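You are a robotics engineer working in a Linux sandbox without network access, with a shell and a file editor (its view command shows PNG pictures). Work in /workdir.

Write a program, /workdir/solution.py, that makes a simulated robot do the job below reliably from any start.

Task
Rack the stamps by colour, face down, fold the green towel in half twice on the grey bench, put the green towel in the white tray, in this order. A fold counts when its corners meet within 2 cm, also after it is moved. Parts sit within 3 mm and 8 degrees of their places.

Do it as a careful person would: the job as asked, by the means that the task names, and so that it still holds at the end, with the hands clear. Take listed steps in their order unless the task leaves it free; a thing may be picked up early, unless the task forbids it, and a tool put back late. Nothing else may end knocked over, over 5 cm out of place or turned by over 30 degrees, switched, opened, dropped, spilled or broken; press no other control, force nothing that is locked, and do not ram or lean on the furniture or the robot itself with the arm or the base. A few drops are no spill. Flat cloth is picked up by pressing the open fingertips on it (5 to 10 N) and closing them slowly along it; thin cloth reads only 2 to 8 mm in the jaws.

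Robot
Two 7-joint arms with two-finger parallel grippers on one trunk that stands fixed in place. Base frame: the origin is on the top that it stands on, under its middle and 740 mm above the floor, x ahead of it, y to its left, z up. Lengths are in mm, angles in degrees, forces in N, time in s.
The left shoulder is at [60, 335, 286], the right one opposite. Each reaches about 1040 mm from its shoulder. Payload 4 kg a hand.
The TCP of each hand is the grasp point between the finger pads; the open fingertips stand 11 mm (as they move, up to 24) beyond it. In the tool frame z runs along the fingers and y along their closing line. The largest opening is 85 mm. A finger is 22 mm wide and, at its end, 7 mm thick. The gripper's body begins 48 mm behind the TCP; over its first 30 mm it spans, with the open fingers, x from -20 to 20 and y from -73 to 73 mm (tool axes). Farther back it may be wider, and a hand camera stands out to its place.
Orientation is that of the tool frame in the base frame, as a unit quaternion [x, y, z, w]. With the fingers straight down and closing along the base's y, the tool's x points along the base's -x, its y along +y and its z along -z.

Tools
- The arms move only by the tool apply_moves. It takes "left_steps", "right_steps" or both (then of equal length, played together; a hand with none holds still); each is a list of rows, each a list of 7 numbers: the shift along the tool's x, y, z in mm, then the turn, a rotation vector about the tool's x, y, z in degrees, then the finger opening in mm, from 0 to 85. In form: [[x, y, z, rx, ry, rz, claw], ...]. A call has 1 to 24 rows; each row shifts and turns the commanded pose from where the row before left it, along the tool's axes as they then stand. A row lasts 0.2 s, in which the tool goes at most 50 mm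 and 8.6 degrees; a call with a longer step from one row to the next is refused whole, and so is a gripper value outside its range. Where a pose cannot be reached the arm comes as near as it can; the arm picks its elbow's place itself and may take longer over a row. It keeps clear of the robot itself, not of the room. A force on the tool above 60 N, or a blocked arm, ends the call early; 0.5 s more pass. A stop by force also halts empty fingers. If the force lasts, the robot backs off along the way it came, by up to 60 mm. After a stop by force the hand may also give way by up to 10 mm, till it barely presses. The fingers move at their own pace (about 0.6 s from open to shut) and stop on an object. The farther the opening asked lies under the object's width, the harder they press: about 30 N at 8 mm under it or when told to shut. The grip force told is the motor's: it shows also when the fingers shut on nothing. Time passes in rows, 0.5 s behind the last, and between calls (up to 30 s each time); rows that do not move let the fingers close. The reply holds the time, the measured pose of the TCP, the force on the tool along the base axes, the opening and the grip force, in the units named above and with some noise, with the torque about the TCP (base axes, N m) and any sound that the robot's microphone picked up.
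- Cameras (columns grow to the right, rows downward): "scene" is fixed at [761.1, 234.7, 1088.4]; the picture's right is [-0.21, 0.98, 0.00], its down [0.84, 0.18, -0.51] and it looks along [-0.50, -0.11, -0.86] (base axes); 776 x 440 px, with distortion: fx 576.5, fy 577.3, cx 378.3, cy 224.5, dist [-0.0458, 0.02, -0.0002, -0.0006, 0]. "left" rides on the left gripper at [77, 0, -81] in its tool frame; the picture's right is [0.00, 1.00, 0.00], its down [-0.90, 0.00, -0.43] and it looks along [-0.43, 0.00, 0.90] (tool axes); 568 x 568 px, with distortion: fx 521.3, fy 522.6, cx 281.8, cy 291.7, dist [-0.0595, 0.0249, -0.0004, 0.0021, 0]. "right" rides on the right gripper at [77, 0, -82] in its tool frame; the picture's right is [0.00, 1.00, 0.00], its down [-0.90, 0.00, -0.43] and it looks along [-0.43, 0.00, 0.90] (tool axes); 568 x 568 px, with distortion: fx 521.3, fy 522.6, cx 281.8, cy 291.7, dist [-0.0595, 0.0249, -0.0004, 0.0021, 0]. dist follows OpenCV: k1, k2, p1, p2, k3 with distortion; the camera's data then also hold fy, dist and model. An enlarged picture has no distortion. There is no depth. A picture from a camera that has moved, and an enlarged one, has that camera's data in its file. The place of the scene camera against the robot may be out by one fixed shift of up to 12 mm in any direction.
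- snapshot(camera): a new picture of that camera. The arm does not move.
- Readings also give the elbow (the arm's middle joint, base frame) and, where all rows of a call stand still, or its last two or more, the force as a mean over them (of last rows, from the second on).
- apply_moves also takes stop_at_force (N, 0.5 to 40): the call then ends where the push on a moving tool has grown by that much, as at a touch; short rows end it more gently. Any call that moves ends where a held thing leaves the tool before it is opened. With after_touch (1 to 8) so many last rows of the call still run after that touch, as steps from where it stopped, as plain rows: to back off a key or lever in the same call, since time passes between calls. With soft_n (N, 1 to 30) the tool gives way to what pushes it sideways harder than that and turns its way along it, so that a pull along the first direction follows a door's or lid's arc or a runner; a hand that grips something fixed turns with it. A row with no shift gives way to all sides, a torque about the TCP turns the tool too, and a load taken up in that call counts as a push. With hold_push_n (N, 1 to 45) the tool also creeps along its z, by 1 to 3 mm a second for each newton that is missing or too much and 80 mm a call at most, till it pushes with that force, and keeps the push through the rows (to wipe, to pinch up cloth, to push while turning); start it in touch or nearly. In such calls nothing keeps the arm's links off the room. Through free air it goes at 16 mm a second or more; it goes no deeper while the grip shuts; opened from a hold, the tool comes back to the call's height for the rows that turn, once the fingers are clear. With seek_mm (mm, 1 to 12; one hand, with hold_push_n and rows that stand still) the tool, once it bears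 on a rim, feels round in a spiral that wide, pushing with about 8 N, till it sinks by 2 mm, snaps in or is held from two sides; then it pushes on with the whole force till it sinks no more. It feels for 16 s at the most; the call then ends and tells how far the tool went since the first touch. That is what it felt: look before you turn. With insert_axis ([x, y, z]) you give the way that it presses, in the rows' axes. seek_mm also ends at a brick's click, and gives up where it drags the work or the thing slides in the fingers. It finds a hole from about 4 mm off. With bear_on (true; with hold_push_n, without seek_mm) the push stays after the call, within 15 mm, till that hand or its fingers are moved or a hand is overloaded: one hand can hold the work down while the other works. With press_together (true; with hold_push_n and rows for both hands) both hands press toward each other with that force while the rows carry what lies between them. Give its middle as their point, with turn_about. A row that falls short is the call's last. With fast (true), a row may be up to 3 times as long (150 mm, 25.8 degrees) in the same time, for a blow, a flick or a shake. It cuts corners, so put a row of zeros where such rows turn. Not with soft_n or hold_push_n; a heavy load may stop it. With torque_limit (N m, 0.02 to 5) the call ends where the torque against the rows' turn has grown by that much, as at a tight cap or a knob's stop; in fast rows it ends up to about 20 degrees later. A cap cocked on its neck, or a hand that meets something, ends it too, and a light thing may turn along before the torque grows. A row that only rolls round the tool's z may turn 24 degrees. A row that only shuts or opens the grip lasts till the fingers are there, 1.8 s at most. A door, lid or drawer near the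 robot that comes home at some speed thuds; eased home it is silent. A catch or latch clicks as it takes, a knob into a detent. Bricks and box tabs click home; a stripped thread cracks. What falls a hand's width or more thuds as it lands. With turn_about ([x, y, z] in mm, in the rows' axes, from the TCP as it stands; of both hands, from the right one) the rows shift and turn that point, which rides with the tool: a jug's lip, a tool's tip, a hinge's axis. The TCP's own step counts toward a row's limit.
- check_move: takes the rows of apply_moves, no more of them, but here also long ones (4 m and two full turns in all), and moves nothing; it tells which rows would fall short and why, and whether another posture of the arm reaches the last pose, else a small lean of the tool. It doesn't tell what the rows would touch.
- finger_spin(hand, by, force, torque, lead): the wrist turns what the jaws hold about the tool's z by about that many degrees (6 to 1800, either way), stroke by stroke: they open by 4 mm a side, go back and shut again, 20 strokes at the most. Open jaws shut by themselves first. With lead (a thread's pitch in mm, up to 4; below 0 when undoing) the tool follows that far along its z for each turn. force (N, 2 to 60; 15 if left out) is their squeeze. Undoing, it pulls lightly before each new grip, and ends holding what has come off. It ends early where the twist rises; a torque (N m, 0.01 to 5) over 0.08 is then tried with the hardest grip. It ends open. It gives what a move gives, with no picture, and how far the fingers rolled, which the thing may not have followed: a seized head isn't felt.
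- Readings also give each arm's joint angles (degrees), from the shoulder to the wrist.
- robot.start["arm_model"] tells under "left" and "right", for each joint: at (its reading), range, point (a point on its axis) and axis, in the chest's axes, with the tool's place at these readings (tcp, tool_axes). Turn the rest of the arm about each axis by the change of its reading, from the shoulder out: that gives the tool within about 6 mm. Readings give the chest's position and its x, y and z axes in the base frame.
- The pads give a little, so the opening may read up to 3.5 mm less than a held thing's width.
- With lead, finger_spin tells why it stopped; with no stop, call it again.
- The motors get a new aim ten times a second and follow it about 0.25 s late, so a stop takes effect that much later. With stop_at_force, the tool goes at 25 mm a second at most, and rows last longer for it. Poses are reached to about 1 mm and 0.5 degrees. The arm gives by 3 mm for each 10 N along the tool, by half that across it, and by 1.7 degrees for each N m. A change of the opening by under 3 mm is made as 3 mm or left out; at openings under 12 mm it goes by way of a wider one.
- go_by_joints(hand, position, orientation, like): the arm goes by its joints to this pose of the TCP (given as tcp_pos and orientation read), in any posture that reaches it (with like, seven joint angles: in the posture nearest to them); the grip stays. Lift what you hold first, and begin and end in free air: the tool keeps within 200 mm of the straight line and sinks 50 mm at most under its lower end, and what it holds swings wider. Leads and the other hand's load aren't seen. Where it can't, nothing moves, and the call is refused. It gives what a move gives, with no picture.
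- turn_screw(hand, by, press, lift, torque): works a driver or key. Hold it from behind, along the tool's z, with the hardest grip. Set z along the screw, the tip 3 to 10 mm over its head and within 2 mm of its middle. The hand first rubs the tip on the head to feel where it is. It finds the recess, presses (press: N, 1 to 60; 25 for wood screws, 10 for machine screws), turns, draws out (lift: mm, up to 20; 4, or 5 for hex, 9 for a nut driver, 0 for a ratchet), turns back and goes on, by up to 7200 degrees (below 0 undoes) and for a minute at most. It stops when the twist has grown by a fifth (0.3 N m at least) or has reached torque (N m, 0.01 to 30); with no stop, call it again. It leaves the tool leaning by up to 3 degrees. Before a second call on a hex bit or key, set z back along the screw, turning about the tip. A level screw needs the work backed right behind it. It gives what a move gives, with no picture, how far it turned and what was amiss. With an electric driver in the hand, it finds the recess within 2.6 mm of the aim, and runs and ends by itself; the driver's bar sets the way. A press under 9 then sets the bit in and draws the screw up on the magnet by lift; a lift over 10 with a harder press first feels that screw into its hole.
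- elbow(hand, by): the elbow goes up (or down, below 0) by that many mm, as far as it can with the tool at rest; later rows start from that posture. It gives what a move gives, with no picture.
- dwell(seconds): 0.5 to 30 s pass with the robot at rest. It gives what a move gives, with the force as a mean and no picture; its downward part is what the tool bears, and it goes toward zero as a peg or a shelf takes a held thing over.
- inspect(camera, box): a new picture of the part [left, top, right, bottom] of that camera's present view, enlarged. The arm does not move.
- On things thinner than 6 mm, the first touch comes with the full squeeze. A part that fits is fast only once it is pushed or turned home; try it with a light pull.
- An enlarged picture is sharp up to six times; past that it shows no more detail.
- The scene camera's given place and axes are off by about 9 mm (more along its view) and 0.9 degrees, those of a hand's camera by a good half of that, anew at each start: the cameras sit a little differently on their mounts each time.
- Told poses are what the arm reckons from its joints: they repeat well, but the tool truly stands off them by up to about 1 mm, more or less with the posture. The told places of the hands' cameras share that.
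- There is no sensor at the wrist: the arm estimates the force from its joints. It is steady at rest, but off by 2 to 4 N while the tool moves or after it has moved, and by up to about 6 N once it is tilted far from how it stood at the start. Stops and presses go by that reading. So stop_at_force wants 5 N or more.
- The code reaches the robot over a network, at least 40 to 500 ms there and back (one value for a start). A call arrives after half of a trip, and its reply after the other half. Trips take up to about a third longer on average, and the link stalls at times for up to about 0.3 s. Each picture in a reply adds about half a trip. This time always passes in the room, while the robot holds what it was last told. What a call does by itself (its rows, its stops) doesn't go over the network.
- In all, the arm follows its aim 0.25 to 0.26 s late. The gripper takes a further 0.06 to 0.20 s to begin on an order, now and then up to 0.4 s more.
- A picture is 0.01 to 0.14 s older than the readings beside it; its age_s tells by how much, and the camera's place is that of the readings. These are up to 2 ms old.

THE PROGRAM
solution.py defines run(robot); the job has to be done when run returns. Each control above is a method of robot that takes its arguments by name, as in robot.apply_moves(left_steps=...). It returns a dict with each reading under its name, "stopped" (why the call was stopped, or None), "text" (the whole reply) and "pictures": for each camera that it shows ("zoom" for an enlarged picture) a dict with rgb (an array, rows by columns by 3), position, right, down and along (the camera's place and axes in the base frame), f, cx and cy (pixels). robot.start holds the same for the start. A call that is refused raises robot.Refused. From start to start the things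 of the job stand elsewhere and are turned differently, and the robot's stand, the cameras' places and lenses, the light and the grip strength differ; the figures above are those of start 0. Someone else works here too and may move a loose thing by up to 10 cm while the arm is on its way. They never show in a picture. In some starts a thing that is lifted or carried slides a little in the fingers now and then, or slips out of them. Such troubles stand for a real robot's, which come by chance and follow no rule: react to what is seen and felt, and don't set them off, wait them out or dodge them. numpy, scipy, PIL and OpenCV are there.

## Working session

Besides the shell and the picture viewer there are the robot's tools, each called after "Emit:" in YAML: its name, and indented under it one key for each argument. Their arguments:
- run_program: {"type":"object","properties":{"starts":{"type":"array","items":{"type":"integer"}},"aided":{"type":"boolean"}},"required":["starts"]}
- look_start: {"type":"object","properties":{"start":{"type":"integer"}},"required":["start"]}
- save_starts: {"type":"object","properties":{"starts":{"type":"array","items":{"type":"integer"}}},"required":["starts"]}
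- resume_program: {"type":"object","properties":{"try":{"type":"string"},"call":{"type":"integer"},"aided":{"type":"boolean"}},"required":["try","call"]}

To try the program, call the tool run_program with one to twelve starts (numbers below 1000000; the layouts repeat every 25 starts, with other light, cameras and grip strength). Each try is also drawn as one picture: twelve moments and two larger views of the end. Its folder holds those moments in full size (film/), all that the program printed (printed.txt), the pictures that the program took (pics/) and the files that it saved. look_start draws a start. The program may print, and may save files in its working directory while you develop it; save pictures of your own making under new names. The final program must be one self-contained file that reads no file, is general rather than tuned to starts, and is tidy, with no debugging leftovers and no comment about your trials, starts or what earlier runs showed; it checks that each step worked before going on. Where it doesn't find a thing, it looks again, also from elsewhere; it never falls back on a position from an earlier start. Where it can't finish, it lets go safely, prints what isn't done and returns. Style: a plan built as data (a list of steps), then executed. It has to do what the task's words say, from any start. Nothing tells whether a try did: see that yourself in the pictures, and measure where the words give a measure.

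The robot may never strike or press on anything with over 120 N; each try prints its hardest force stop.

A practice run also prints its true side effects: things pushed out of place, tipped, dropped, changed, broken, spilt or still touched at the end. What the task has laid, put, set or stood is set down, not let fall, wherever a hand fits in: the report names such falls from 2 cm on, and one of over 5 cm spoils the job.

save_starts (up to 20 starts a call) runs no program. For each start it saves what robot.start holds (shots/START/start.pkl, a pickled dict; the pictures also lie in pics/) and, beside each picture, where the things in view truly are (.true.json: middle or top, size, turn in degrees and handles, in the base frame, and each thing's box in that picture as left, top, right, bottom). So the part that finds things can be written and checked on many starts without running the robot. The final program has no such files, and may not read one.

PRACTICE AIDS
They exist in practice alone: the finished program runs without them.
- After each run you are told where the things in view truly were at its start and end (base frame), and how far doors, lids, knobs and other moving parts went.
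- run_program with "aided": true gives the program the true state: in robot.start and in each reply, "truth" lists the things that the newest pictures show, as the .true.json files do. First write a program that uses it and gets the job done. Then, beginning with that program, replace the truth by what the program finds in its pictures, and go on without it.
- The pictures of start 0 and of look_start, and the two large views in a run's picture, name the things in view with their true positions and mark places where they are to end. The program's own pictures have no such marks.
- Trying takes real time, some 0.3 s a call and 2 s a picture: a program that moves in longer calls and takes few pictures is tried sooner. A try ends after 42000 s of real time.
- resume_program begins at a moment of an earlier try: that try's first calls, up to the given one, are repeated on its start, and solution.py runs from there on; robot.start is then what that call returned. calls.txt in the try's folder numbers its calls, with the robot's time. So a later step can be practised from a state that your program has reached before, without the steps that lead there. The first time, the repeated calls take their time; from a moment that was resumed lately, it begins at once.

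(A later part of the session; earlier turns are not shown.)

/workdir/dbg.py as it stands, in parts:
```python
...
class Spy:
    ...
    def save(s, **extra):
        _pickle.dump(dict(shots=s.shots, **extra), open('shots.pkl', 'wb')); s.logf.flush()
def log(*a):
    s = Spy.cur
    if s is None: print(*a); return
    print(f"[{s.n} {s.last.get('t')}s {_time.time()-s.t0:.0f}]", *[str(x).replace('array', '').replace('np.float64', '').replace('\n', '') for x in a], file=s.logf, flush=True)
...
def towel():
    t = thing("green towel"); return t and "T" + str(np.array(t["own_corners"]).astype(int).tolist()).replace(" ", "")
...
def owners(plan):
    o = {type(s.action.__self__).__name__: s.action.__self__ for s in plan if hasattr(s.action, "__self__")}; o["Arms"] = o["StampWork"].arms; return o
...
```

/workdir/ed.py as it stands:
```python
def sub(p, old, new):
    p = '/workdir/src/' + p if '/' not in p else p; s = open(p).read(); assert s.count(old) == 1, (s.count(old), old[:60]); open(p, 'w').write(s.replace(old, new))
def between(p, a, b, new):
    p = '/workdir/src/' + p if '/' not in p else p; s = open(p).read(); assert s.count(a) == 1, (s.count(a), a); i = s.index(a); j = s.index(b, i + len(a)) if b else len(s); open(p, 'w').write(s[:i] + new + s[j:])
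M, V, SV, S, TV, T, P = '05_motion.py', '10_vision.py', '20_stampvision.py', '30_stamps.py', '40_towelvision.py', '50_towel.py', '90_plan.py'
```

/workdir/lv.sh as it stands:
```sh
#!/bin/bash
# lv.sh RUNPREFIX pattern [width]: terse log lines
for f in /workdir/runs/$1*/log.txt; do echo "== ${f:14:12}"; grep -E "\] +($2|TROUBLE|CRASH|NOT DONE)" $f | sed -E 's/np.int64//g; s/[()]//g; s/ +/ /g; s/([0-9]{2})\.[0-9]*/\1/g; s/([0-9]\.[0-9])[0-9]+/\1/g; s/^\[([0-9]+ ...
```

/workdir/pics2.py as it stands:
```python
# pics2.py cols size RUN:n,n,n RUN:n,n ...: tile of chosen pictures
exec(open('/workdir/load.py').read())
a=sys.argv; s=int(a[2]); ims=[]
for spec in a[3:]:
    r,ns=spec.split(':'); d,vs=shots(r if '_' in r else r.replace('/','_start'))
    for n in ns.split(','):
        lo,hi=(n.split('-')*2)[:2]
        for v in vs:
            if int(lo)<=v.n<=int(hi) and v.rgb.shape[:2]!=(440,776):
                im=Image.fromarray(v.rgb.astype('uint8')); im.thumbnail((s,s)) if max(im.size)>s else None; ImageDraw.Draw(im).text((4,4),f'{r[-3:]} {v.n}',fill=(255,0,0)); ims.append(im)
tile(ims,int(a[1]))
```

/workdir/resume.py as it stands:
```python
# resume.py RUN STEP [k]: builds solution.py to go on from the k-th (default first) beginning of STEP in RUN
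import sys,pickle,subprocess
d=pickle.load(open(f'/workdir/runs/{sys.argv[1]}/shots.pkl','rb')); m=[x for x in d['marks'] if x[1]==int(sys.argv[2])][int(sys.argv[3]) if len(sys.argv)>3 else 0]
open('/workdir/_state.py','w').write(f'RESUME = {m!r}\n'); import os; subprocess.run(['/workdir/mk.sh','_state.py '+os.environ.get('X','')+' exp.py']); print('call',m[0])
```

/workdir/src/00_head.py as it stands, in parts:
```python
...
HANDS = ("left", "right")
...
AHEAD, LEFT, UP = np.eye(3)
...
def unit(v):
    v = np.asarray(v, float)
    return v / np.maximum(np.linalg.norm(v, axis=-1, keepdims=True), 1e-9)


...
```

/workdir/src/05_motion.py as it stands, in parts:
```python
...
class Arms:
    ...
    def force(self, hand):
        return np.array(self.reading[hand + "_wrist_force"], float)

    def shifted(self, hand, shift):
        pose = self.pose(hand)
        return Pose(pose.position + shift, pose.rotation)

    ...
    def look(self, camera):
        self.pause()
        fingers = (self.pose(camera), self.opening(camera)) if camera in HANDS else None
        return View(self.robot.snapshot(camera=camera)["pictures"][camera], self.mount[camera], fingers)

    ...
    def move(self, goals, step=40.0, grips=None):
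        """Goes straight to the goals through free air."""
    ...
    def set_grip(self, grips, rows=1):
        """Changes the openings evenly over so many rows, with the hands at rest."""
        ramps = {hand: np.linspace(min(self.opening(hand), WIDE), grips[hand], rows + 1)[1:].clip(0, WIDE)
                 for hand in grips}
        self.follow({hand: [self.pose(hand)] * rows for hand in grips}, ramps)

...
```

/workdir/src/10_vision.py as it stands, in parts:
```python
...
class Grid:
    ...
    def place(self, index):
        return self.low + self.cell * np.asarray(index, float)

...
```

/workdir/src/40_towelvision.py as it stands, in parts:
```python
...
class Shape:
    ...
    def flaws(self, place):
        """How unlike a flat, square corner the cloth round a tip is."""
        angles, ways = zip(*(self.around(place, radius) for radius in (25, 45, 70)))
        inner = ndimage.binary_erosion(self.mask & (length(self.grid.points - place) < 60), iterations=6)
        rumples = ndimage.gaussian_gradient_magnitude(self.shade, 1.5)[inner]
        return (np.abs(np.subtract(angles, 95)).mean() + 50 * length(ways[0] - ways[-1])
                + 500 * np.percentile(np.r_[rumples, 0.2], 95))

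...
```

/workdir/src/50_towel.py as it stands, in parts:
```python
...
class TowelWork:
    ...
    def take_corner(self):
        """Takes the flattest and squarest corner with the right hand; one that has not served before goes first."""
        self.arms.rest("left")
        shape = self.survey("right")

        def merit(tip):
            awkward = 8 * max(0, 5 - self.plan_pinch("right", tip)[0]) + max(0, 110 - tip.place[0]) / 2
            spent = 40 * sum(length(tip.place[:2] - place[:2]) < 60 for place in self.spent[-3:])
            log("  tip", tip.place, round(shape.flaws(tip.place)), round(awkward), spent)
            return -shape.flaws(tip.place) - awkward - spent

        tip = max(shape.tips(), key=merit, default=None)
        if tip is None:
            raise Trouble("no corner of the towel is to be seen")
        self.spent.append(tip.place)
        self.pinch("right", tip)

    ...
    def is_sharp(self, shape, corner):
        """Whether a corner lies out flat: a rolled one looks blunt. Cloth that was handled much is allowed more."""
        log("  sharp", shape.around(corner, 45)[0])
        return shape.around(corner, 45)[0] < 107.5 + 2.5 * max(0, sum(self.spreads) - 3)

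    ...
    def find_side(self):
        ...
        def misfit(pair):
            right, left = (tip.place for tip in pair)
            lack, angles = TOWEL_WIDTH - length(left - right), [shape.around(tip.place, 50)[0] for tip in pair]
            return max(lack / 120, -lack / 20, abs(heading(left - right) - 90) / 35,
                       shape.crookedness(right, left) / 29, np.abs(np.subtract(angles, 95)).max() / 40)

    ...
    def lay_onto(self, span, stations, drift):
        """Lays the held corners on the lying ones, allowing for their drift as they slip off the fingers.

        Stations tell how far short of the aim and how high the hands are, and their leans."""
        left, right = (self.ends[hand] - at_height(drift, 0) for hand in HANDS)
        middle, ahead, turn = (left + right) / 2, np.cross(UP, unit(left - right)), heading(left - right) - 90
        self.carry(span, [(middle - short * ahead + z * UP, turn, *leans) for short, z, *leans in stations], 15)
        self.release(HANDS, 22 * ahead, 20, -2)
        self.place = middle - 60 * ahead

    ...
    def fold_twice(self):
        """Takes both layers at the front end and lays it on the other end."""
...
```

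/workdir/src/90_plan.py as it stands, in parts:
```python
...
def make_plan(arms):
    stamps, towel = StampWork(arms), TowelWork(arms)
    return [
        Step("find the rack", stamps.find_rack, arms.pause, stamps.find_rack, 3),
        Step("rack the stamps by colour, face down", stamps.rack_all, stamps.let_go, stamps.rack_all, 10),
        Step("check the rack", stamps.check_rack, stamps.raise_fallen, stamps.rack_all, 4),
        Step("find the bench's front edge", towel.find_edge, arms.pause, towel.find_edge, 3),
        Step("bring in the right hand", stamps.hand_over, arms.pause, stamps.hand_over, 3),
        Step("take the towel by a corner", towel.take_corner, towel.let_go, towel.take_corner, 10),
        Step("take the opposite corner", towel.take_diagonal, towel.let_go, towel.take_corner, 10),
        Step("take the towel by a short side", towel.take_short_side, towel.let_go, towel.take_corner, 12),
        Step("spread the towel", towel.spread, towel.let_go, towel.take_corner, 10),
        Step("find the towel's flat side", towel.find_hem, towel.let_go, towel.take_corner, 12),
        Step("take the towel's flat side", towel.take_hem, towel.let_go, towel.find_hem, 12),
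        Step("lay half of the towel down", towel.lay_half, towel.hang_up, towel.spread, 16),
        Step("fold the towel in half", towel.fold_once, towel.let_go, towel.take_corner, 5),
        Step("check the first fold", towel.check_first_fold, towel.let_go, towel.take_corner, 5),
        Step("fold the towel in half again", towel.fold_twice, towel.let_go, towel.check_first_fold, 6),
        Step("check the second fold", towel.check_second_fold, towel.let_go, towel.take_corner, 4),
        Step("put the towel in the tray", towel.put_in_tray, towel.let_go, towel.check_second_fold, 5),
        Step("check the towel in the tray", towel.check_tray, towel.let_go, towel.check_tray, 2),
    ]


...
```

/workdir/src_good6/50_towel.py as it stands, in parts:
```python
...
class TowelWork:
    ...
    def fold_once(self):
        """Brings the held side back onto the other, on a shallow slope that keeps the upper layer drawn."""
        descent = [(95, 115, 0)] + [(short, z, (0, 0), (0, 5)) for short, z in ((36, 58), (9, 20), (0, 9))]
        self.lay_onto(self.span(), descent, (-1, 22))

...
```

Emit:
resume_program:
  try: "056_start193"
  call: 612
  aided: true

```text
start 193: the program ran to its end; ended at 1245 s after 56 calls; force stops 0; side effects: clay towel is still touched; picture: runs/060_start193/film.png
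truly, at the start (base frame, mm): red clay stamp middle [265.0, -38.0, 25.0], turned -86.0 degrees; orange clay stamp middle [240.0, -220.0, 25.0], turned 74.0 degrees; yellow clay stamp middle [371.0, -77.0, 25.0], turned -107.0 degrees; green clay stamp middle [179.0, -42.0, 25.0], turned -139.0 degrees; blue clay stamp middle [220.0, -168.0, 25.0], turned -106.0 degrees; purple clay stamp middle [335.0, -133.0, 25.0], turned 101.0 degrees; pink clay stamp middle [292.0, -298.0, 25.0], turned 121.0 degrees; white clay stamp middle [196.0, -345.0, 25.0], turned -14.0 degrees; black clay stamp middle [274.0, -137.0, 25.0], turned -11.0 degrees; green towel middle [160.0, 160.0, 19.0], its own corners [[250.0, 249.0, 1.0], [161.0, 201.0, 1.0], [11.0, 178.0, 1.0], [166.0, 1.0, 1.0]], 30% lying open; grey bench top [100.0, 150.0, 0.0], turned 90.0 degrees; towel tray top [250.0, 510.0, 4.0], turned 90.0 degrees
truly, at the end (base frame, mm): red clay stamp middle [95.0, -214.0, 33.0], turned -131.0 degrees; orange clay stamp middle [96.0, -170.0, 33.0], turned 89.0 degrees; yellow clay stamp middle [96.0, -127.0, 33.0], turned -107.0 degrees; green clay stamp middle [140.0, -214.0, 33.0], turned -34.0 degrees; blue clay stamp middle [140.0, -169.0, 33.0], turned -106.0 degrees; purple clay stamp middle [139.0, -126.0, 33.0], turned 101.0 degrees; pink clay stamp middle [184.0, -215.0, 33.0], turned 76.0 degrees; white clay stamp middle [185.0, -170.0, 33.0], turned -74.0 degrees; black clay stamp middle [184.0, -126.0, 33.0], turned -11.0 degrees; green towel middle [371.0, 37.0, 1.0], its own corners [[483.0, -110.0, 15.0], [459.0, 169.0, -3.0], [392.0, 188.0, 4.0], [388.0, -109.0, 7.0]], 51% lying open; grey bench top [100.0, 150.0, 0.0], turned 90.0 degrees; towel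 tray top [250.0, 510.0, 4.0], turned 90.0 degrees; white tray middle [250.0, 510.0, 15.0], turned 90.0 degrees
```

```bash
cd /workdir; ./lv.sh 060 'see|face|slid|\[' 160 | tail -11; tail -c 120 runs/060*/log.txt; python3 pics2.py 3 330 060/193:645-700
```

```text
651 [ease] left 0 5 [475 108 19] [15 86 0. 31 -23 118 -110]
654 see 3.1 [-0.2 -2.4 -1.5] T[[478,-109,17],[457,176,5],[394,187,4],[386,-111,7]]
654 [ease] left 0 5 [464 127 20] [14 82 0. 40 -21 114 -106]
657 see 3.1 [0.8 -4.1 2.3] T[[478,-109,17],[452,182,9],[392,187,4],[386,-111,7]]
660 see 3.1 [-1.1 -7.7 0.9] T[[478,-108,17],[439,187,13],[386,187,4],[387,-109,7]]
663 see 4.0 [-1.3 -14 2.2] T[[477,-105,17],[437,195,15],[382,191,5],[391,-105,7]]
666 see 2.8 [0. -2.5 2.6] T[[478,-109,17],[459,169,-3],[392,188,4],[388,-109,7]]
667 [ease] left 3 4 [476 204 28] [7. 81 0. 41 -16 116 -101]
667 [ease] right 3 4 [502 -104 25] [15 98 0. 0. -29 135 -120]
668 [456 204 21] [1.0,80,-17,47,-2.6,109,-107] 
668 CRASH ~~~~~~~^^^^^^^^^^^^^^^^^^^ File "solution.py",line 1816,in prepare t.comb"left"; arms.look"left"; log"see",towel; t.find_hem ~~~~~~^^^^^^^^ File "solu
e {hand} hand did not get to {goal.position.round()}")<run_path>.Trouble: the left hand did not get to [476. 204.  28.]
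```

View /workdir/view/a.png

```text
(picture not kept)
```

```bash
cd /workdir; cp src_good6/50_towel.py src/50_towel.py; sed -i 's/descent, (-1, 22))/descent, (0, 17))/' src/50_towel.py; cat > pinches.py <<'EOF'
# for each corner of the end held by pinches at a first spread: its pinch history, and how sharp it was next seen
import glob,re,sys,json,numpy as np
num=lambda s:[float(x) for x in re.findall(r'-?\d+\.?\d*',s.replace('int64',''))]
rows=[]
for f in sorted(sum((glob.glob(f'/workdir/runs/{p}*/log.txt') for p in sys.argv[1:]),[])):
    hist={k:[] for k in range(4)}; fresh=set(range(4)); sh=[]; cur=None
    def seen(k,ang,kind,n):
        if k in fresh: fresh.discard(k); rows.append((round(ang),f[23:-8],n,kind,k,[dict(h) for h in hist[k]]))
    for l in open(f):
        m=re.match(r'\[(\d+) ([\d.]+)s.*?\] +(\w+) (.*?)(?:T(\[\[.*\]\]))?$',l)
        if not m: continue
        n,t,kind,rest=int(m.group(1)),float(m.group(2)),m.group(3),m.group(4); T=m.group(5) and np.array(json.loads(m.group(5)),float)
        if kind=='pinch' and T is not None:
            v=num(rest); p=np.array(v[:3]); k=np.linalg.norm(T-p,axis=1).argmin(); d=np.linalg.norm(T[k]-p)
            cur=dict(h=rest[0],d=round(d),ang=round(v[4]),skew=round((v[5]-v[3]+90)%180-90),pitch=round(v[6]),op=[])
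            if d<50: hist[k].append(cur); fresh.add(k)
        if kind=='shut' and cur: cur['op'].append(num(rest)[-1])
        if kind=='sharp': sh.append(num(rest)[0])
        if kind=='hem' and len(num(rest))>=10:
            v=num(rest); r,le=np.array(v[1:4]),np.array(v[4:7])
            if abs(np.linalg.norm(r-le)-285)<20 and v[7]<25:
                for p,a in ((r,v[8]),(le,v[9])): seen(np.linalg.norm(T-p,axis=1).argmin(),a-2,'H',n)
        if kind=='ends':
            v=num(rest); L,R=np.array(v[:3]),np.array(v[3:6])
            if abs(L[0]-R[0])>200:
                for p,a,s in ((L,sh[-2],'EL'),(R,sh[-1],'ER')): seen(np.linalg.norm(T-p,axis=1).argmin(),a,s,n)
import collections
for key,name in ((lambda r:r[4],'corner'),(lambda r:r[3],'seen'),(lambda r:min(len(r[5]),3),'pinches'),(lambda r:r[5][-1]['h'] if r[5] else '-','hand'),(lambda r:abs(r[5][-1]['skew'])>15 if r[5] else '-','skewed'),(lambda r:r[5][-1]['d']>10 if r[5] else '-','tip off corner'),(lambda r:len(r[5][-1]['op'])>1 if r[5] else '-','retry')):
    c=collections.defaultdict(list)
    for r in rows: c[key(r)].append(r[0]>107)
    print(name,{str(k):f'{sum(v)}/{len(v)}' for k,v in c.items()})
for r in sorted(rows,key=lambda r:-r[0])[:20]: print(*r[:5],[' '.join(str(x) for x in h.values()) for h in r[5]][-2:])
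EOF
python3 pinches.py 052 056
```

```text
corner {'3': '2/26', '2': '0/26', '1': '9/28', '0': '0/28'}
seen {'H': '5/60', 'EL': '6/24', 'ER': '0/24'}
pinches {'1': '3/35', '0': '0/18', '3': '7/33', '2': '1/22'}
hand {'r': '2/46', '-': '0/18', 'l': '9/44'}
skewed {'False': '9/80', '-': '0/18', 'True': '2/10'}
tip off corner {'False': '3/55', '-': '0/18', 'True': '8/35'}
retry {'False': '11/90', '-': '0/18'}
123 181 510 EL 1 ['l 5 88 -3 0 [2.3]', 'l 20 136 23 0 [2.0]']
123 198 920 H 3 ['r 9 79 10 0 [6.5]', 'r 32 132 -5 0 [2.0]']
122 177 666 EL 1 ['r 20 128 21 0 [6.5]', 'l 15 130 11 0 [2.0]']
120 179 418 EL 1 ['l 4 101 -2 0 [0.0]', 'l 4 84 -1 0 [2.2]']
120 193 602 EL 1 ['l 15 99 -2 0 [0.0]', 'l 10 87 2 0 [2.5]']
120 193 975 H 1 ['l 16 130 2 -10 [2.5]', 'l 20 120 0 0 [4.7]']
117 179 798 EL 1 ['l 4 84 -1 0 [2.2]', 'l 15 129 3 -10 [2.2]']
115 183 481 H 1 ['l 19 133 1 0 [3.2]']
110 184 434 EL 1 ['l 4 103 0 0 [1.7]']
109 196 399 H 1 ['r 26 88 22 0 [5.7]']
108 188 545 H 3 ['r 2 90 2 0 [2.4]', 'l 17 125 7 0 [7.5]']
106 175 385 EL 1 ['l 35 98 2 -10 [7.0]']
106 181 774 EL 1 ['l 20 136 23 0 [2.0]', 'l 2 111 -1 0 [1.7]']
105 198 962 H 1 ['r 49 139 -7 0 [6.5]', 'l 18 125 14 0 [2.0]']
104 197 386 EL 1 ['l 36 94 0 0 [4.4]']
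100 178 472 ER 1 ['r 15 92 1 0 [0.0]', 'r 11 82 -5 0 [4.3]']
100 180 364 H 3 []
100 183 481 H 0 ['r 13 95 -3 0 [2.3]']
100 186 544 H 1 []
100 187 408 EL 1 ['l 16 136 -2 0 [4.4]']
```

```bash
cd /workdir; cat > keep.py <<'EOF'
# each completed short-side grip: keeper, corners held, how the spread came out, and the pinched end when it lay
import glob,re,sys,json,numpy as np
num=lambda s:[float(x) for x in re.findall(r'-?\d+\.?\d*',s.replace('int64',''))]
rows=[]
for f in sorted(sum((glob.glob(f'/workdir/runs/{p}*/log.txt') for p in sys.argv[1:]),[])):
    cyc=0; r=None
    for l in open(f):
        m=re.match(r'\[(\d+) ([\d.]+)s.*?\] +(\w+) (.*?)(?:T(\[\[.*\]\]))?$',l)
        if not m: continue
        kind,rest=m.group(3),m.group(4); T=m.group(5) and np.array(json.loads(m.group(5)),float)
        if kind=='STEP' and rest.startswith('5 '): cyc+=1; r=None
        if kind=='triangle':
            p=np.array(num(rest)[:3]); k=np.linalg.norm(T-p,axis=1).argmin(); r=dict(keep=rest[0],cyc=cyc,s=f[23:-8],k=k,x=round(p[0]),off=round(np.linalg.norm(T[k]-p)),ang=0,op=[],out=''); rows.append(r)
        if r is None: continue
        if kind=='pinch': r['ang']=round(num(rest)[4])
        if kind=='shut': r['op'].append(num(rest)[-1])
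        if kind=='hem': r['out']+='H'
        if kind=='ends' and 'E' not in r['out']:
            lo=np.argsort(T[:,2])[:2]; lo=lo[np.argsort(-T[lo,0])]; r['out']+=f'E{np.linalg.norm(T[lo[0]]-T[lo[1]]):.0f} z{T[lo[0],2]:.0f}/{T[lo[1],2]:.0f}'
        if kind=='fold' and T is not None and T[0,1]>500: r['fin']=round(np.linalg.norm(T[:,None]-T,axis=2).max()); r['top']=round(T[:,2].max())
for r in sorted(rows,key=lambda r:(r['keep'],r['cyc'])):
    if r['cyc']<=int(__import__('os').environ.get('C',2)): print(*r.values())
EOF
python3 keep.py 045 052 056
```

```text
l 1 150 0 392 1 92 [2.3] HE291 z2/7
l 1 151 0 423 2 91 [2.0] HE291 z3/7
l 1 157 3 391 2 90 [0.0, 2.5] H
l 1 166 2 437 3 93 [2.3] HE292 z1/2
l 1 167 0 447 2 91 [2.4] HE293 z1/6
l 1 168 0 432 2 95 [4.9] H
l 1 170 2 441 2 94 [2.4] HE290 z26/4
l 1 175 0 396 2 91 [2.6] HE290 z1/5 10 14
l 1 178 1 442 16 82 [0.0, 4.3] HE286 z3/1 17 13
l 1 185 0 421 2 92 [4.3] HE290 z1/9 11 15
l 1 187 0 415 3 93 [2.4] HE290 z1/1 20 21
l 1 189 3 345 24 0 [] 
l 1 191 2 436 1 92 [2.0] HE290 z3/3 10 12
l 1 192 0 436 3 93 [2.4] HE292 z1/1 9 14
l 1 193 0 389 1 94 [2.5] HHHH
l 1 194 0 415 1 94 [3.8] HE292 z2/6 11 16
l 1 195 0 438 1 93 [2.3] HE291 z6/8 22 24
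l 1 196 2 401 1 96 [5.7] HHE292 z1/10 16 15
l 1 197 0 397 6 90 [3.3] HE293 z1/3 16 17
l 2 149 1 405 1 87 [0.0, 2.9] H
l 2 157 1 400 2 89 [0.0, 6.5] H
l 2 168 1 430 2 92 [3.5] HE289 z10/15
l 2 173 2 416 4 93 [4.3] HE277 z24/1
l 2 179 0 415 1 90 [2.2] HE276 z3/2HHH
l 2 182 0 431 5 93 [4.3] HE288 z7/8 20 16
l 2 189 1 345 59 0 [] 
l 2 190 2 421 1 102 [2.3] HE293 z4/1 37 12
r 1 149 1 421 10 102 [2.0] H
r 1 159 1 436 2 107 [2.0] HE291 z1/1
r 1 161 1 428 1 104 [2.4] H
r 1 163 1 419 2 85 [0.0, 2.4] HE286 z7/1
r 1 176 2 388 2 95 [2.8] H
r 1 180 1 427 12 103 [1.7] HE288 z7/1 11 15
r 1 181 1 430 11 88 [0.7, 2.3] H
r 1 182 3 389 3 84 [0.0] 
r 1 183 3 374 2 83 [0.0, 2.3] H
r 1 184 1 437 4 103 [1.7] HHE285 z-20/10H 11 14
r 1 186 3 426 13 81 [0.0, 4.1] HE289 z1/11 23 23
r 1 198 2 431 2 95 [2.0] H
r 2 181 1 429 22 136 [2.0] HE277 z3/2HHH
r 2 183 2 432 1 94 [2.0] H
r 2 193 1 443 15 87 [0.0, 2.5] HE284 z10/9HHH
r 2 198 1 360 17 133 [] 
```

```bash
cd /workdir; a=""; for s in 190 187 195 188; do n=$(grep '\] fold T' runs/056_start$s/log.txt | sed -E 's/^\[([0-9]+).*/\1/' | tr '\n' ',' | sed 's/,$//'); a="$a 056/$s:$n"; done; python3 pics2.py 3 480 $a; python3 - <<'EOF'
from PIL import Image
im=Image.open('/workdir/view/a.png'); out=Image.new('RGB',(3*400,4*360))
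for i in range(3):
    for j in range(4): out.paste(im.crop((i*480+40,j*480+50,i*480+440,j*480+410)),(i*400,j*360))
out.save('/workdir/view/a.png')
EOF
```

```text
(no output)
```

View /workdir/view/a.png

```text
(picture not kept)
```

```bash
cd /workdir && sed -i 's/descent, (0, 17))/descent, (3, 18))/' src/50_towel.py; ./lv.sh 056_start190 'slid|fold T|face|way|pressed' 150 | tail -12; ./lv.sh 056_start194 'slid|fold|face|tray|hold' 150 | tail -26 | grep -v hold; cat > first.py <<'EOF'
# candidates for the first corner in the first cycle
import glob,re,sys,json,numpy as np
num=lambda s:[float(x) for x in re.findall(r'-?\d+\.?\d*',s.replace('int64',''))]
for f in sorted(sum((glob.glob(f'/workdir/runs/{p}*/log.txt') for p in sys.argv[1:]),[])):
    tips=[]
    for l in open(f):
        if ']   tip' in l: tips.append(num(l.split('tip')[1]))
        if '] pinch' in l:
            T=np.array(json.loads(l.split('T')[-1])); d=lambda t:np.linalg.norm(T-t[:3],axis=1)
            print(f[23:-8],' '.join(f'[c{d(t).argmin()} off{d(t).min():.0f} y{t[1]:.0f} f{t[3]:.0f} a{t[4]:.0f}]' for t in sorted(tips,key=lambda t:t[3]+t[4])[:3])); break
EOF
python3 first.py 052 056
```

```text
478 pressed [4.1,10,3.8,13]
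483 slid {[463,146],[463,-45]} T[[464,133,2],[168,128,10],[165,142,1],[462,148,3]]
486 face [[1.9,-0.1,2.3],2.1,[0.,-0.5,3. ],4.4]
502 fold T[[162,124,12],[164,126,9],[163,140,1],[176,142,3]]
507 pressed [4.0,7.0,4.7,9.5]
512 slid {[472,140],[478,-63]} T[[326,116,9],[327,118,8],[326,132,1],[339,135,3]]
525 face [[-0.2,1.,8.8],3.9,[0.,-0.3,4.5],4.4]
529 way [308 114 168] [307 -33 171] [309 41 176]
534 way [147 583 179] [149 435 180] [149 510 180]
535 way [259 584 81] [259 434 83] [259 510 82]
536 way [296 585 21] [297 435 21] [297 510 20]
557 fold T[[185,587,12],[183,588,11],[182,602,5],[208,615,5]]
455 fold T[[150,141,6],[443,143,1],[442,136,4],[145,134,6]]
455 fold is -2.5 [-1.2 -3. ] 101
462 TROUBLE fold the towel in half again stopped in row 3 left hand: the held thing left the tool; the commanded pose is now the measured one
474 fold T[[170,145,6],[462,143,-1],[460,137,3],[167,139,5]]
474 fold is -5.1 [-3.7 -1.9] 101
485 slid {[465,144],[466,-48]} T[[171,141,6],[465,142,-8],[463,137,-1],[169,135,5]]
488 face [[2.4,1.2,4.5],2.8,[-0.9,0.,0.8],2.8]
504 fold T[[179,147,5],[176,146,14],[173,141,8],[174,141,6]]
504 fold is -2.7 [2.2 5.0] 106
514 slid {[476,141],[475,-47]} T[[330,142,5],[327,140,13],[324,135,8],[326,135,5]]
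520 tray [236,536],0 [252,512],0
527 face [[-0.3,-0.3,7.5],6.6,[-1.7,-0.2,5.6],7.7]
552 tray [238,536],0 [330,512],0
556 TROUBLE check the towel in the tray the towel does not lie inside the tray
564 tray [238,536],0 [252,510],0
567 fold T[[197,612,7],[193,608,16],[188,607,9],[189,606,7]]
567 fold is -7.2 [1.1 -0.0] 103
175 [c3 off4 y57 f36 a0] [c0 off16 y262 f67 a0] [c1 off55 y244 f111 a0]
176 [c3 off1 y91 f16 a0] [c0 off11 y185 f50 a0] [c2 off70 y172 f75 a7]
177 [c0 off5 y273 f39 a0] [c3 off55 y97 f43 a0] [c3 off77 y82 f50 a50]
178 [c0 off18 y271 f41 a0] [c3 off1 y37 f37 a19] [c2 off17 y146 f27 a75]
179 [c3 off1 y92 f23 a0] [c0 off2 y289 f37 a0] [c2 off55 y212 f44 a8]
180 [c0 off15 y178 f56 a0] [c3 off3 y51 f63 a2] [c1 off54 y237 f85 a0]
181 [c0 off2 y262 f34 a0] [c0 off2 y260 f39 a0] [c2 off2 y144 f10 a36]
182 [c0 off2 y207 f36 a0] [c2 off2 y229 f25 a17]
183 [c0 off9 y212 f39 a0] [c1 off107 y97 f84 a0] [c2 off95 y149 f64 a66]
184 [c0 off6 y229 f33 a0] [c2 off1 y206 f11 a48] [c3 off2 y28 f69 a0]
185 [c3 off2 y55 f18 a0] [c0 off2 y263 f29 a0] [c2 off1 y138 f17 a69]
186 [c0 off4 y201 f20 a0] [c3 off50 y38 f73 a0] [c3 off2 y10 f43 a32]
187 [c3 off2 y44 f28 a0] [c3 off67 y76 f59 a6] [c2 off3 y234 f24 a46]
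188 [c0 off14 y171 f45 a0] [c3 off1 y16 f60 a0] [c0 off42 y208 f86 a0]
189 [c3 off2 y23 f10 a0] [c0 off4 y269 f45 a0] [c3 off90 y104 f76 a0]
190 [c3 off1 y70 f18 a1] [c0 off8 y240 f52 a0] [c3 off80 y106 f69 a0]
191 [c3 off31 y56 f31 a0] [c0 off6 y275 f48 a0] [c2 off101 y96 f55 a17]
192 [c3 off19 y49 f27 a0] [c1 off47 y260 f40 a0] [c2 off10 y231 f24 a35]
193 [c3 off1 y1 f18 a0] [c0 off2 y247 f47 a0] [c2 off2 y177 f23 a50]
194 [c3 off2 y65 f17 a0] [c0 off12 y251 f33 a0] [c1 off50 y263 f77 a0]
195 [c3 off2 y-2 f17 a0] [c1 off44 y246 f30 a2] [c0 off21 y208 f57 a0]
196 [c3 off39 y82 f63 a0] [c0 off12 y214 f83 a0] [c2 off2 y235 f36 a58]
197 [c3 off30 y80 f23 a0] [c0 off5 y309 f57 a0] [c2 off1 y177 f52 a44]
198 [c3 off1 y47 f14 a51] [c0 off3 y239 f89 a0] [c0 off31 y265 f93 a0]
```

```bash
cd /workdir && cat > /tmp/e.py <<'EOF'
exec(open('/workdir/ed.py').read())
sub(T,'''            return -shape.flaws(tip.place) - awkward - spent''','''            return -shape.flaws(tip.place) - awkward - spent - tip.place[1] / 8''')
sub(T,'''"""Takes the flattest and squarest corner with the right hand; one that has not served before goes first."""''','''"""The right hand takes a flat, square corner on its side; one that has not served before goes first."""''')
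EOF
python3 /tmp/e.py; cat > x2.py <<'EOF'
ONCE = 1
def prepare(robot, arms, plan):
    t = owners(plan)["TowelWork"]
    def see(tag):
        arms.look("left"); log("see", tag, arms.tips("left").round(), arms.force("left")[2], towel())
    def release(hands, away, opening, rise):
        ahead = unit(away); see("down"); arms.set_grip(dict.fromkeys(HANDS, 20)); see("open")
        for d, z in ((11, -1), (11, -1), (10, -2), (12, 0)):
            arms.move({h: arms.shifted(h, d * ahead + z * UP * (h == "left" or d == 11)) for h in HANDS}, 8); see("moved")
        arms.move({h: arms.shifted(h, 110 * UP) for h in HANDS}, 25); see("up")
    t.release = release; t.fold_twice()
    raise KeyboardInterrupt
EOF
X="x2.py" python3 resume.py 056_start187 14
```

```text
call 417
```

Emit:
resume_program:
  try: "056_start187"
  call: 417
  aided: true

```text
start 187: the program ran to its end; ended at 694 s after 42 calls; force stops 0; side effects: none; picture: runs/061_start187/film.png
truly, at the start (base frame, mm): red clay stamp middle [382.0, -82.0, 25.0], turned -93.0 degrees; orange clay stamp middle [306.0, -110.0, 25.0], turned -127.0 degrees; yellow clay stamp middle [387.0, -182.0, 25.0], turned -127.0 degrees; green clay stamp middle [255.0, -56.0, 25.0], turned 97.0 degrees; blue clay stamp middle [270.0, -207.0, 25.0], turned 76.0 degrees; purple clay stamp middle [234.0, -294.0, 25.0], turned -47.0 degrees; pink clay stamp middle [343.0, -248.0, 25.0], turned 112.0 degrees; white clay stamp middle [327.0, -166.0, 25.0], turned -27.0 degrees; black clay stamp middle [231.0, -127.0, 25.0], turned -55.0 degrees; green towel middle [197.0, 190.0, 22.0], its own corners [[298.0, 252.0, 1.0], [200.0, 219.0, 1.0], [59.0, 237.0, 1.0], [157.0, 43.0, 1.0]],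 28% lying open; grey bench top [100.0, 150.0, 0.0], turned 90.0 degrees; towel tray top [250.0, 510.0, 4.0], turned 90.0 degrees
truly, at the end (base frame, mm): red clay stamp middle [95.0, -214.0, 33.0], turned -138.0 degrees; orange clay stamp middle [96.0, -171.0, 33.0], turned -111.0 degrees; yellow clay stamp middle [95.0, -126.0, 33.0], turned -127.0 degrees; green clay stamp middle [139.0, -214.0, 33.0], turned -143.0 degrees; blue clay stamp middle [140.0, -170.0, 33.0], turned 76.0 degrees; purple clay stamp middle [140.0, -126.0, 33.0], turned -47.0 degrees; pink clay stamp middle [184.0, -213.0, 33.0], turned 97.0 degrees; white clay stamp middle [183.0, -170.0, 33.0], turned -27.0 degrees; black clay stamp middle [184.0, -127.0, 33.0], turned -55.0 degrees; green towel middle [229.0, 57.0, 4.0], its own corners [[157.0, 153.0, 1.0], [164.0, 150.0, 17.0], [152.0, 145.0, 5.0], [156.0, 143.0, 2.0]], 27% lying open; grey bench top [100.0, 150.0, 0.0], turned 90.0 degrees; towel tray top [250.0, 510.0, 4.0], turned 90.0 degrees; white tray middle [250.0, 510.0, 15.0], turned 90.0 degrees
```

```bash
cd /workdir; ./lv.sh 061 'see|slid|ends' 160; python3 pics2.py 4 330 061/187:436-460
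```

```text
== 061_start187
429 slid {[462,141],[461,-52]} T[[167,151,1],[460,142,-4],[464,135,1],[166,141,3]]
437 ends {[174,153],[166,-41]} 194 T[[174,154,1],[265,139,116],[264,129,118],[175,145,3]]
440 see down [200 140 14] 0.8 T[[157,154,1],[203,151,32],[202,141,33],[157,144,3]]
443 see open [200 140 14] -0.2 T[[157,153,1],[205,145,34],[196,140,41],[156,143,3]]
446 see moved [189 141 13] -1.1 T[[157,153,1],[193,142,34],[186,134,41],[156,143,3]]
449 see moved [178 141 12] -1.2 T[[157,153,1],[181,147,28],[172,138,32],[156,143,3]]
452 see moved [168 141 10] -0.3 T[[157,153,1],[170,150,21],[161,144,21],[156,143,3]]
455 see moved [156 143 10] -1.5 T[[157,153,1],[160,151,9],[152,144,5],[156,143,2]]
458 see up [156 142 120] -0.4 T[[157,153,1],[164,150,17],[152,145,5],[156,143,2]]
```

View /workdir/view/a.png

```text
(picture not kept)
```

```bash
cd /workdir && cat > /tmp/e.py <<'EOF'
exec(open('/workdir/ed.py').read())
sub(T,"self.release(HANDS, 22 * ahead, 20, -2)","self.release(HANDS, 42 * ahead, 20, -2.5)")
sub(T,"descent, (3, 18))","descent, (3, 19))")
sub(T,"max(lack / 120, -lack / 20,","max(lack / 35, -lack / 20,")
sub(T,"107.5 + 2.5 * max(0, sum(self.spreads) - 3)","107.5 + max(0, sum(self.spreads) - 3)")
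sub(P,"towel.hang_up, towel.spread, 16)","towel.hang_up, towel.spread, 24)")
sub(P,"towel.check_tray, 2)","towel.check_tray, 3)")
EOF
python3 /tmp/e.py; cat load.py; python3 pics2.py 4 330 056/194:552,564 052/184:560-566
```

```text
import glob,pickle,sys,time,json
for f in sorted(glob.glob('/workdir/src/[0-9]*.py')): exec(compile(open(f).read(),f,'exec'))
np.set_printoptions(precision=2,suppress=True,linewidth=200)
exec(open('/workdir/dbg.py').read())
from PIL import Image, ImageDraw
def shots(run):
    d=pickle.load(open(run if run.endswith('.pkl') else f'/workdir/runs/{run}/shots.pkl','rb')); out=[]
    for s in d['shots']:
        c=s['cam']; L=s['last']; f=(Pose(np.array(L[c+'_tcp_pos'],float),Rotation.from_quat(L[c+'_orientation'])),L[c+'_grip_width']) if c in HANDS else None
        v=View(s['pic'],d['mount'][c],f); v.cam=c; v.n=s['n']; v.tag=s['tag']; v.last=L; v.truth={t['name']:t for t in s['truth'] or []}; out.append(v)
    return d,out
def draw_shape(sh,views,low,high,marks=(),marks2=(),cell=1.0):
    g=Grid(low,high,3,cell); im=np.zeros(g.shape+(3,))
    for v in views[::-1]: m=v.sees(g.points); im[m]=v.sample(g.points)[m]
    im=Image.fromarray(im.clip(0,255).astype('uint8')); d=ImageDraw.Draw(im)
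    for P,c in ((sh.outline,(255,255,0)),(sh.cut,(255,0,255))):
        for p in g.index(P): d.point((p[1],p[0]),fill=c)
    for M,c in ((marks,(255,0,0)),(marks2,(0,0,255))):
        for p in M: i=g.index(p); d.ellipse([i[1]-3,i[0]-3,i[1]+3,i[0]+3],outline=c,width=2)
    return im
def tile(ims,cols,out='/workdir/view/a.png'):
    w=max(i.width for i in ims); h=max(i.height for i in ims); M=Image.new('RGB',(cols*w,h*((len(ims)+cols-1)//cols)))
    for k,i in enumerate(ims): M.paste(i,((k%cols)*w,(k//cols)*h))
    M.save(out)
import re
def events(run):
    step=None; out=[]
    for l in open(f'/workdir/runs/{run}/log.txt'):
        m=re.search(r'STEP (\d+)',l)
        if m: step=int(m.group(1))
        m=re.match(r'\[(\d+) [^]]*\] (slid|ends|fold|in tray|hem) .*?T(\[\[.*\]\])',l)
        if m: out.append(dict(n=int(m.group(1)),step=step,kind=m.group(2),T=np.array(json.loads(m.group(3)),float),c=dict(zip(HANDS,[np.array(re.findall(r'-?[\d.]+',x),float) for x in re.findall(r'\(\[([^\]]*)\]\)',l)[:2]]))))
    return out
```

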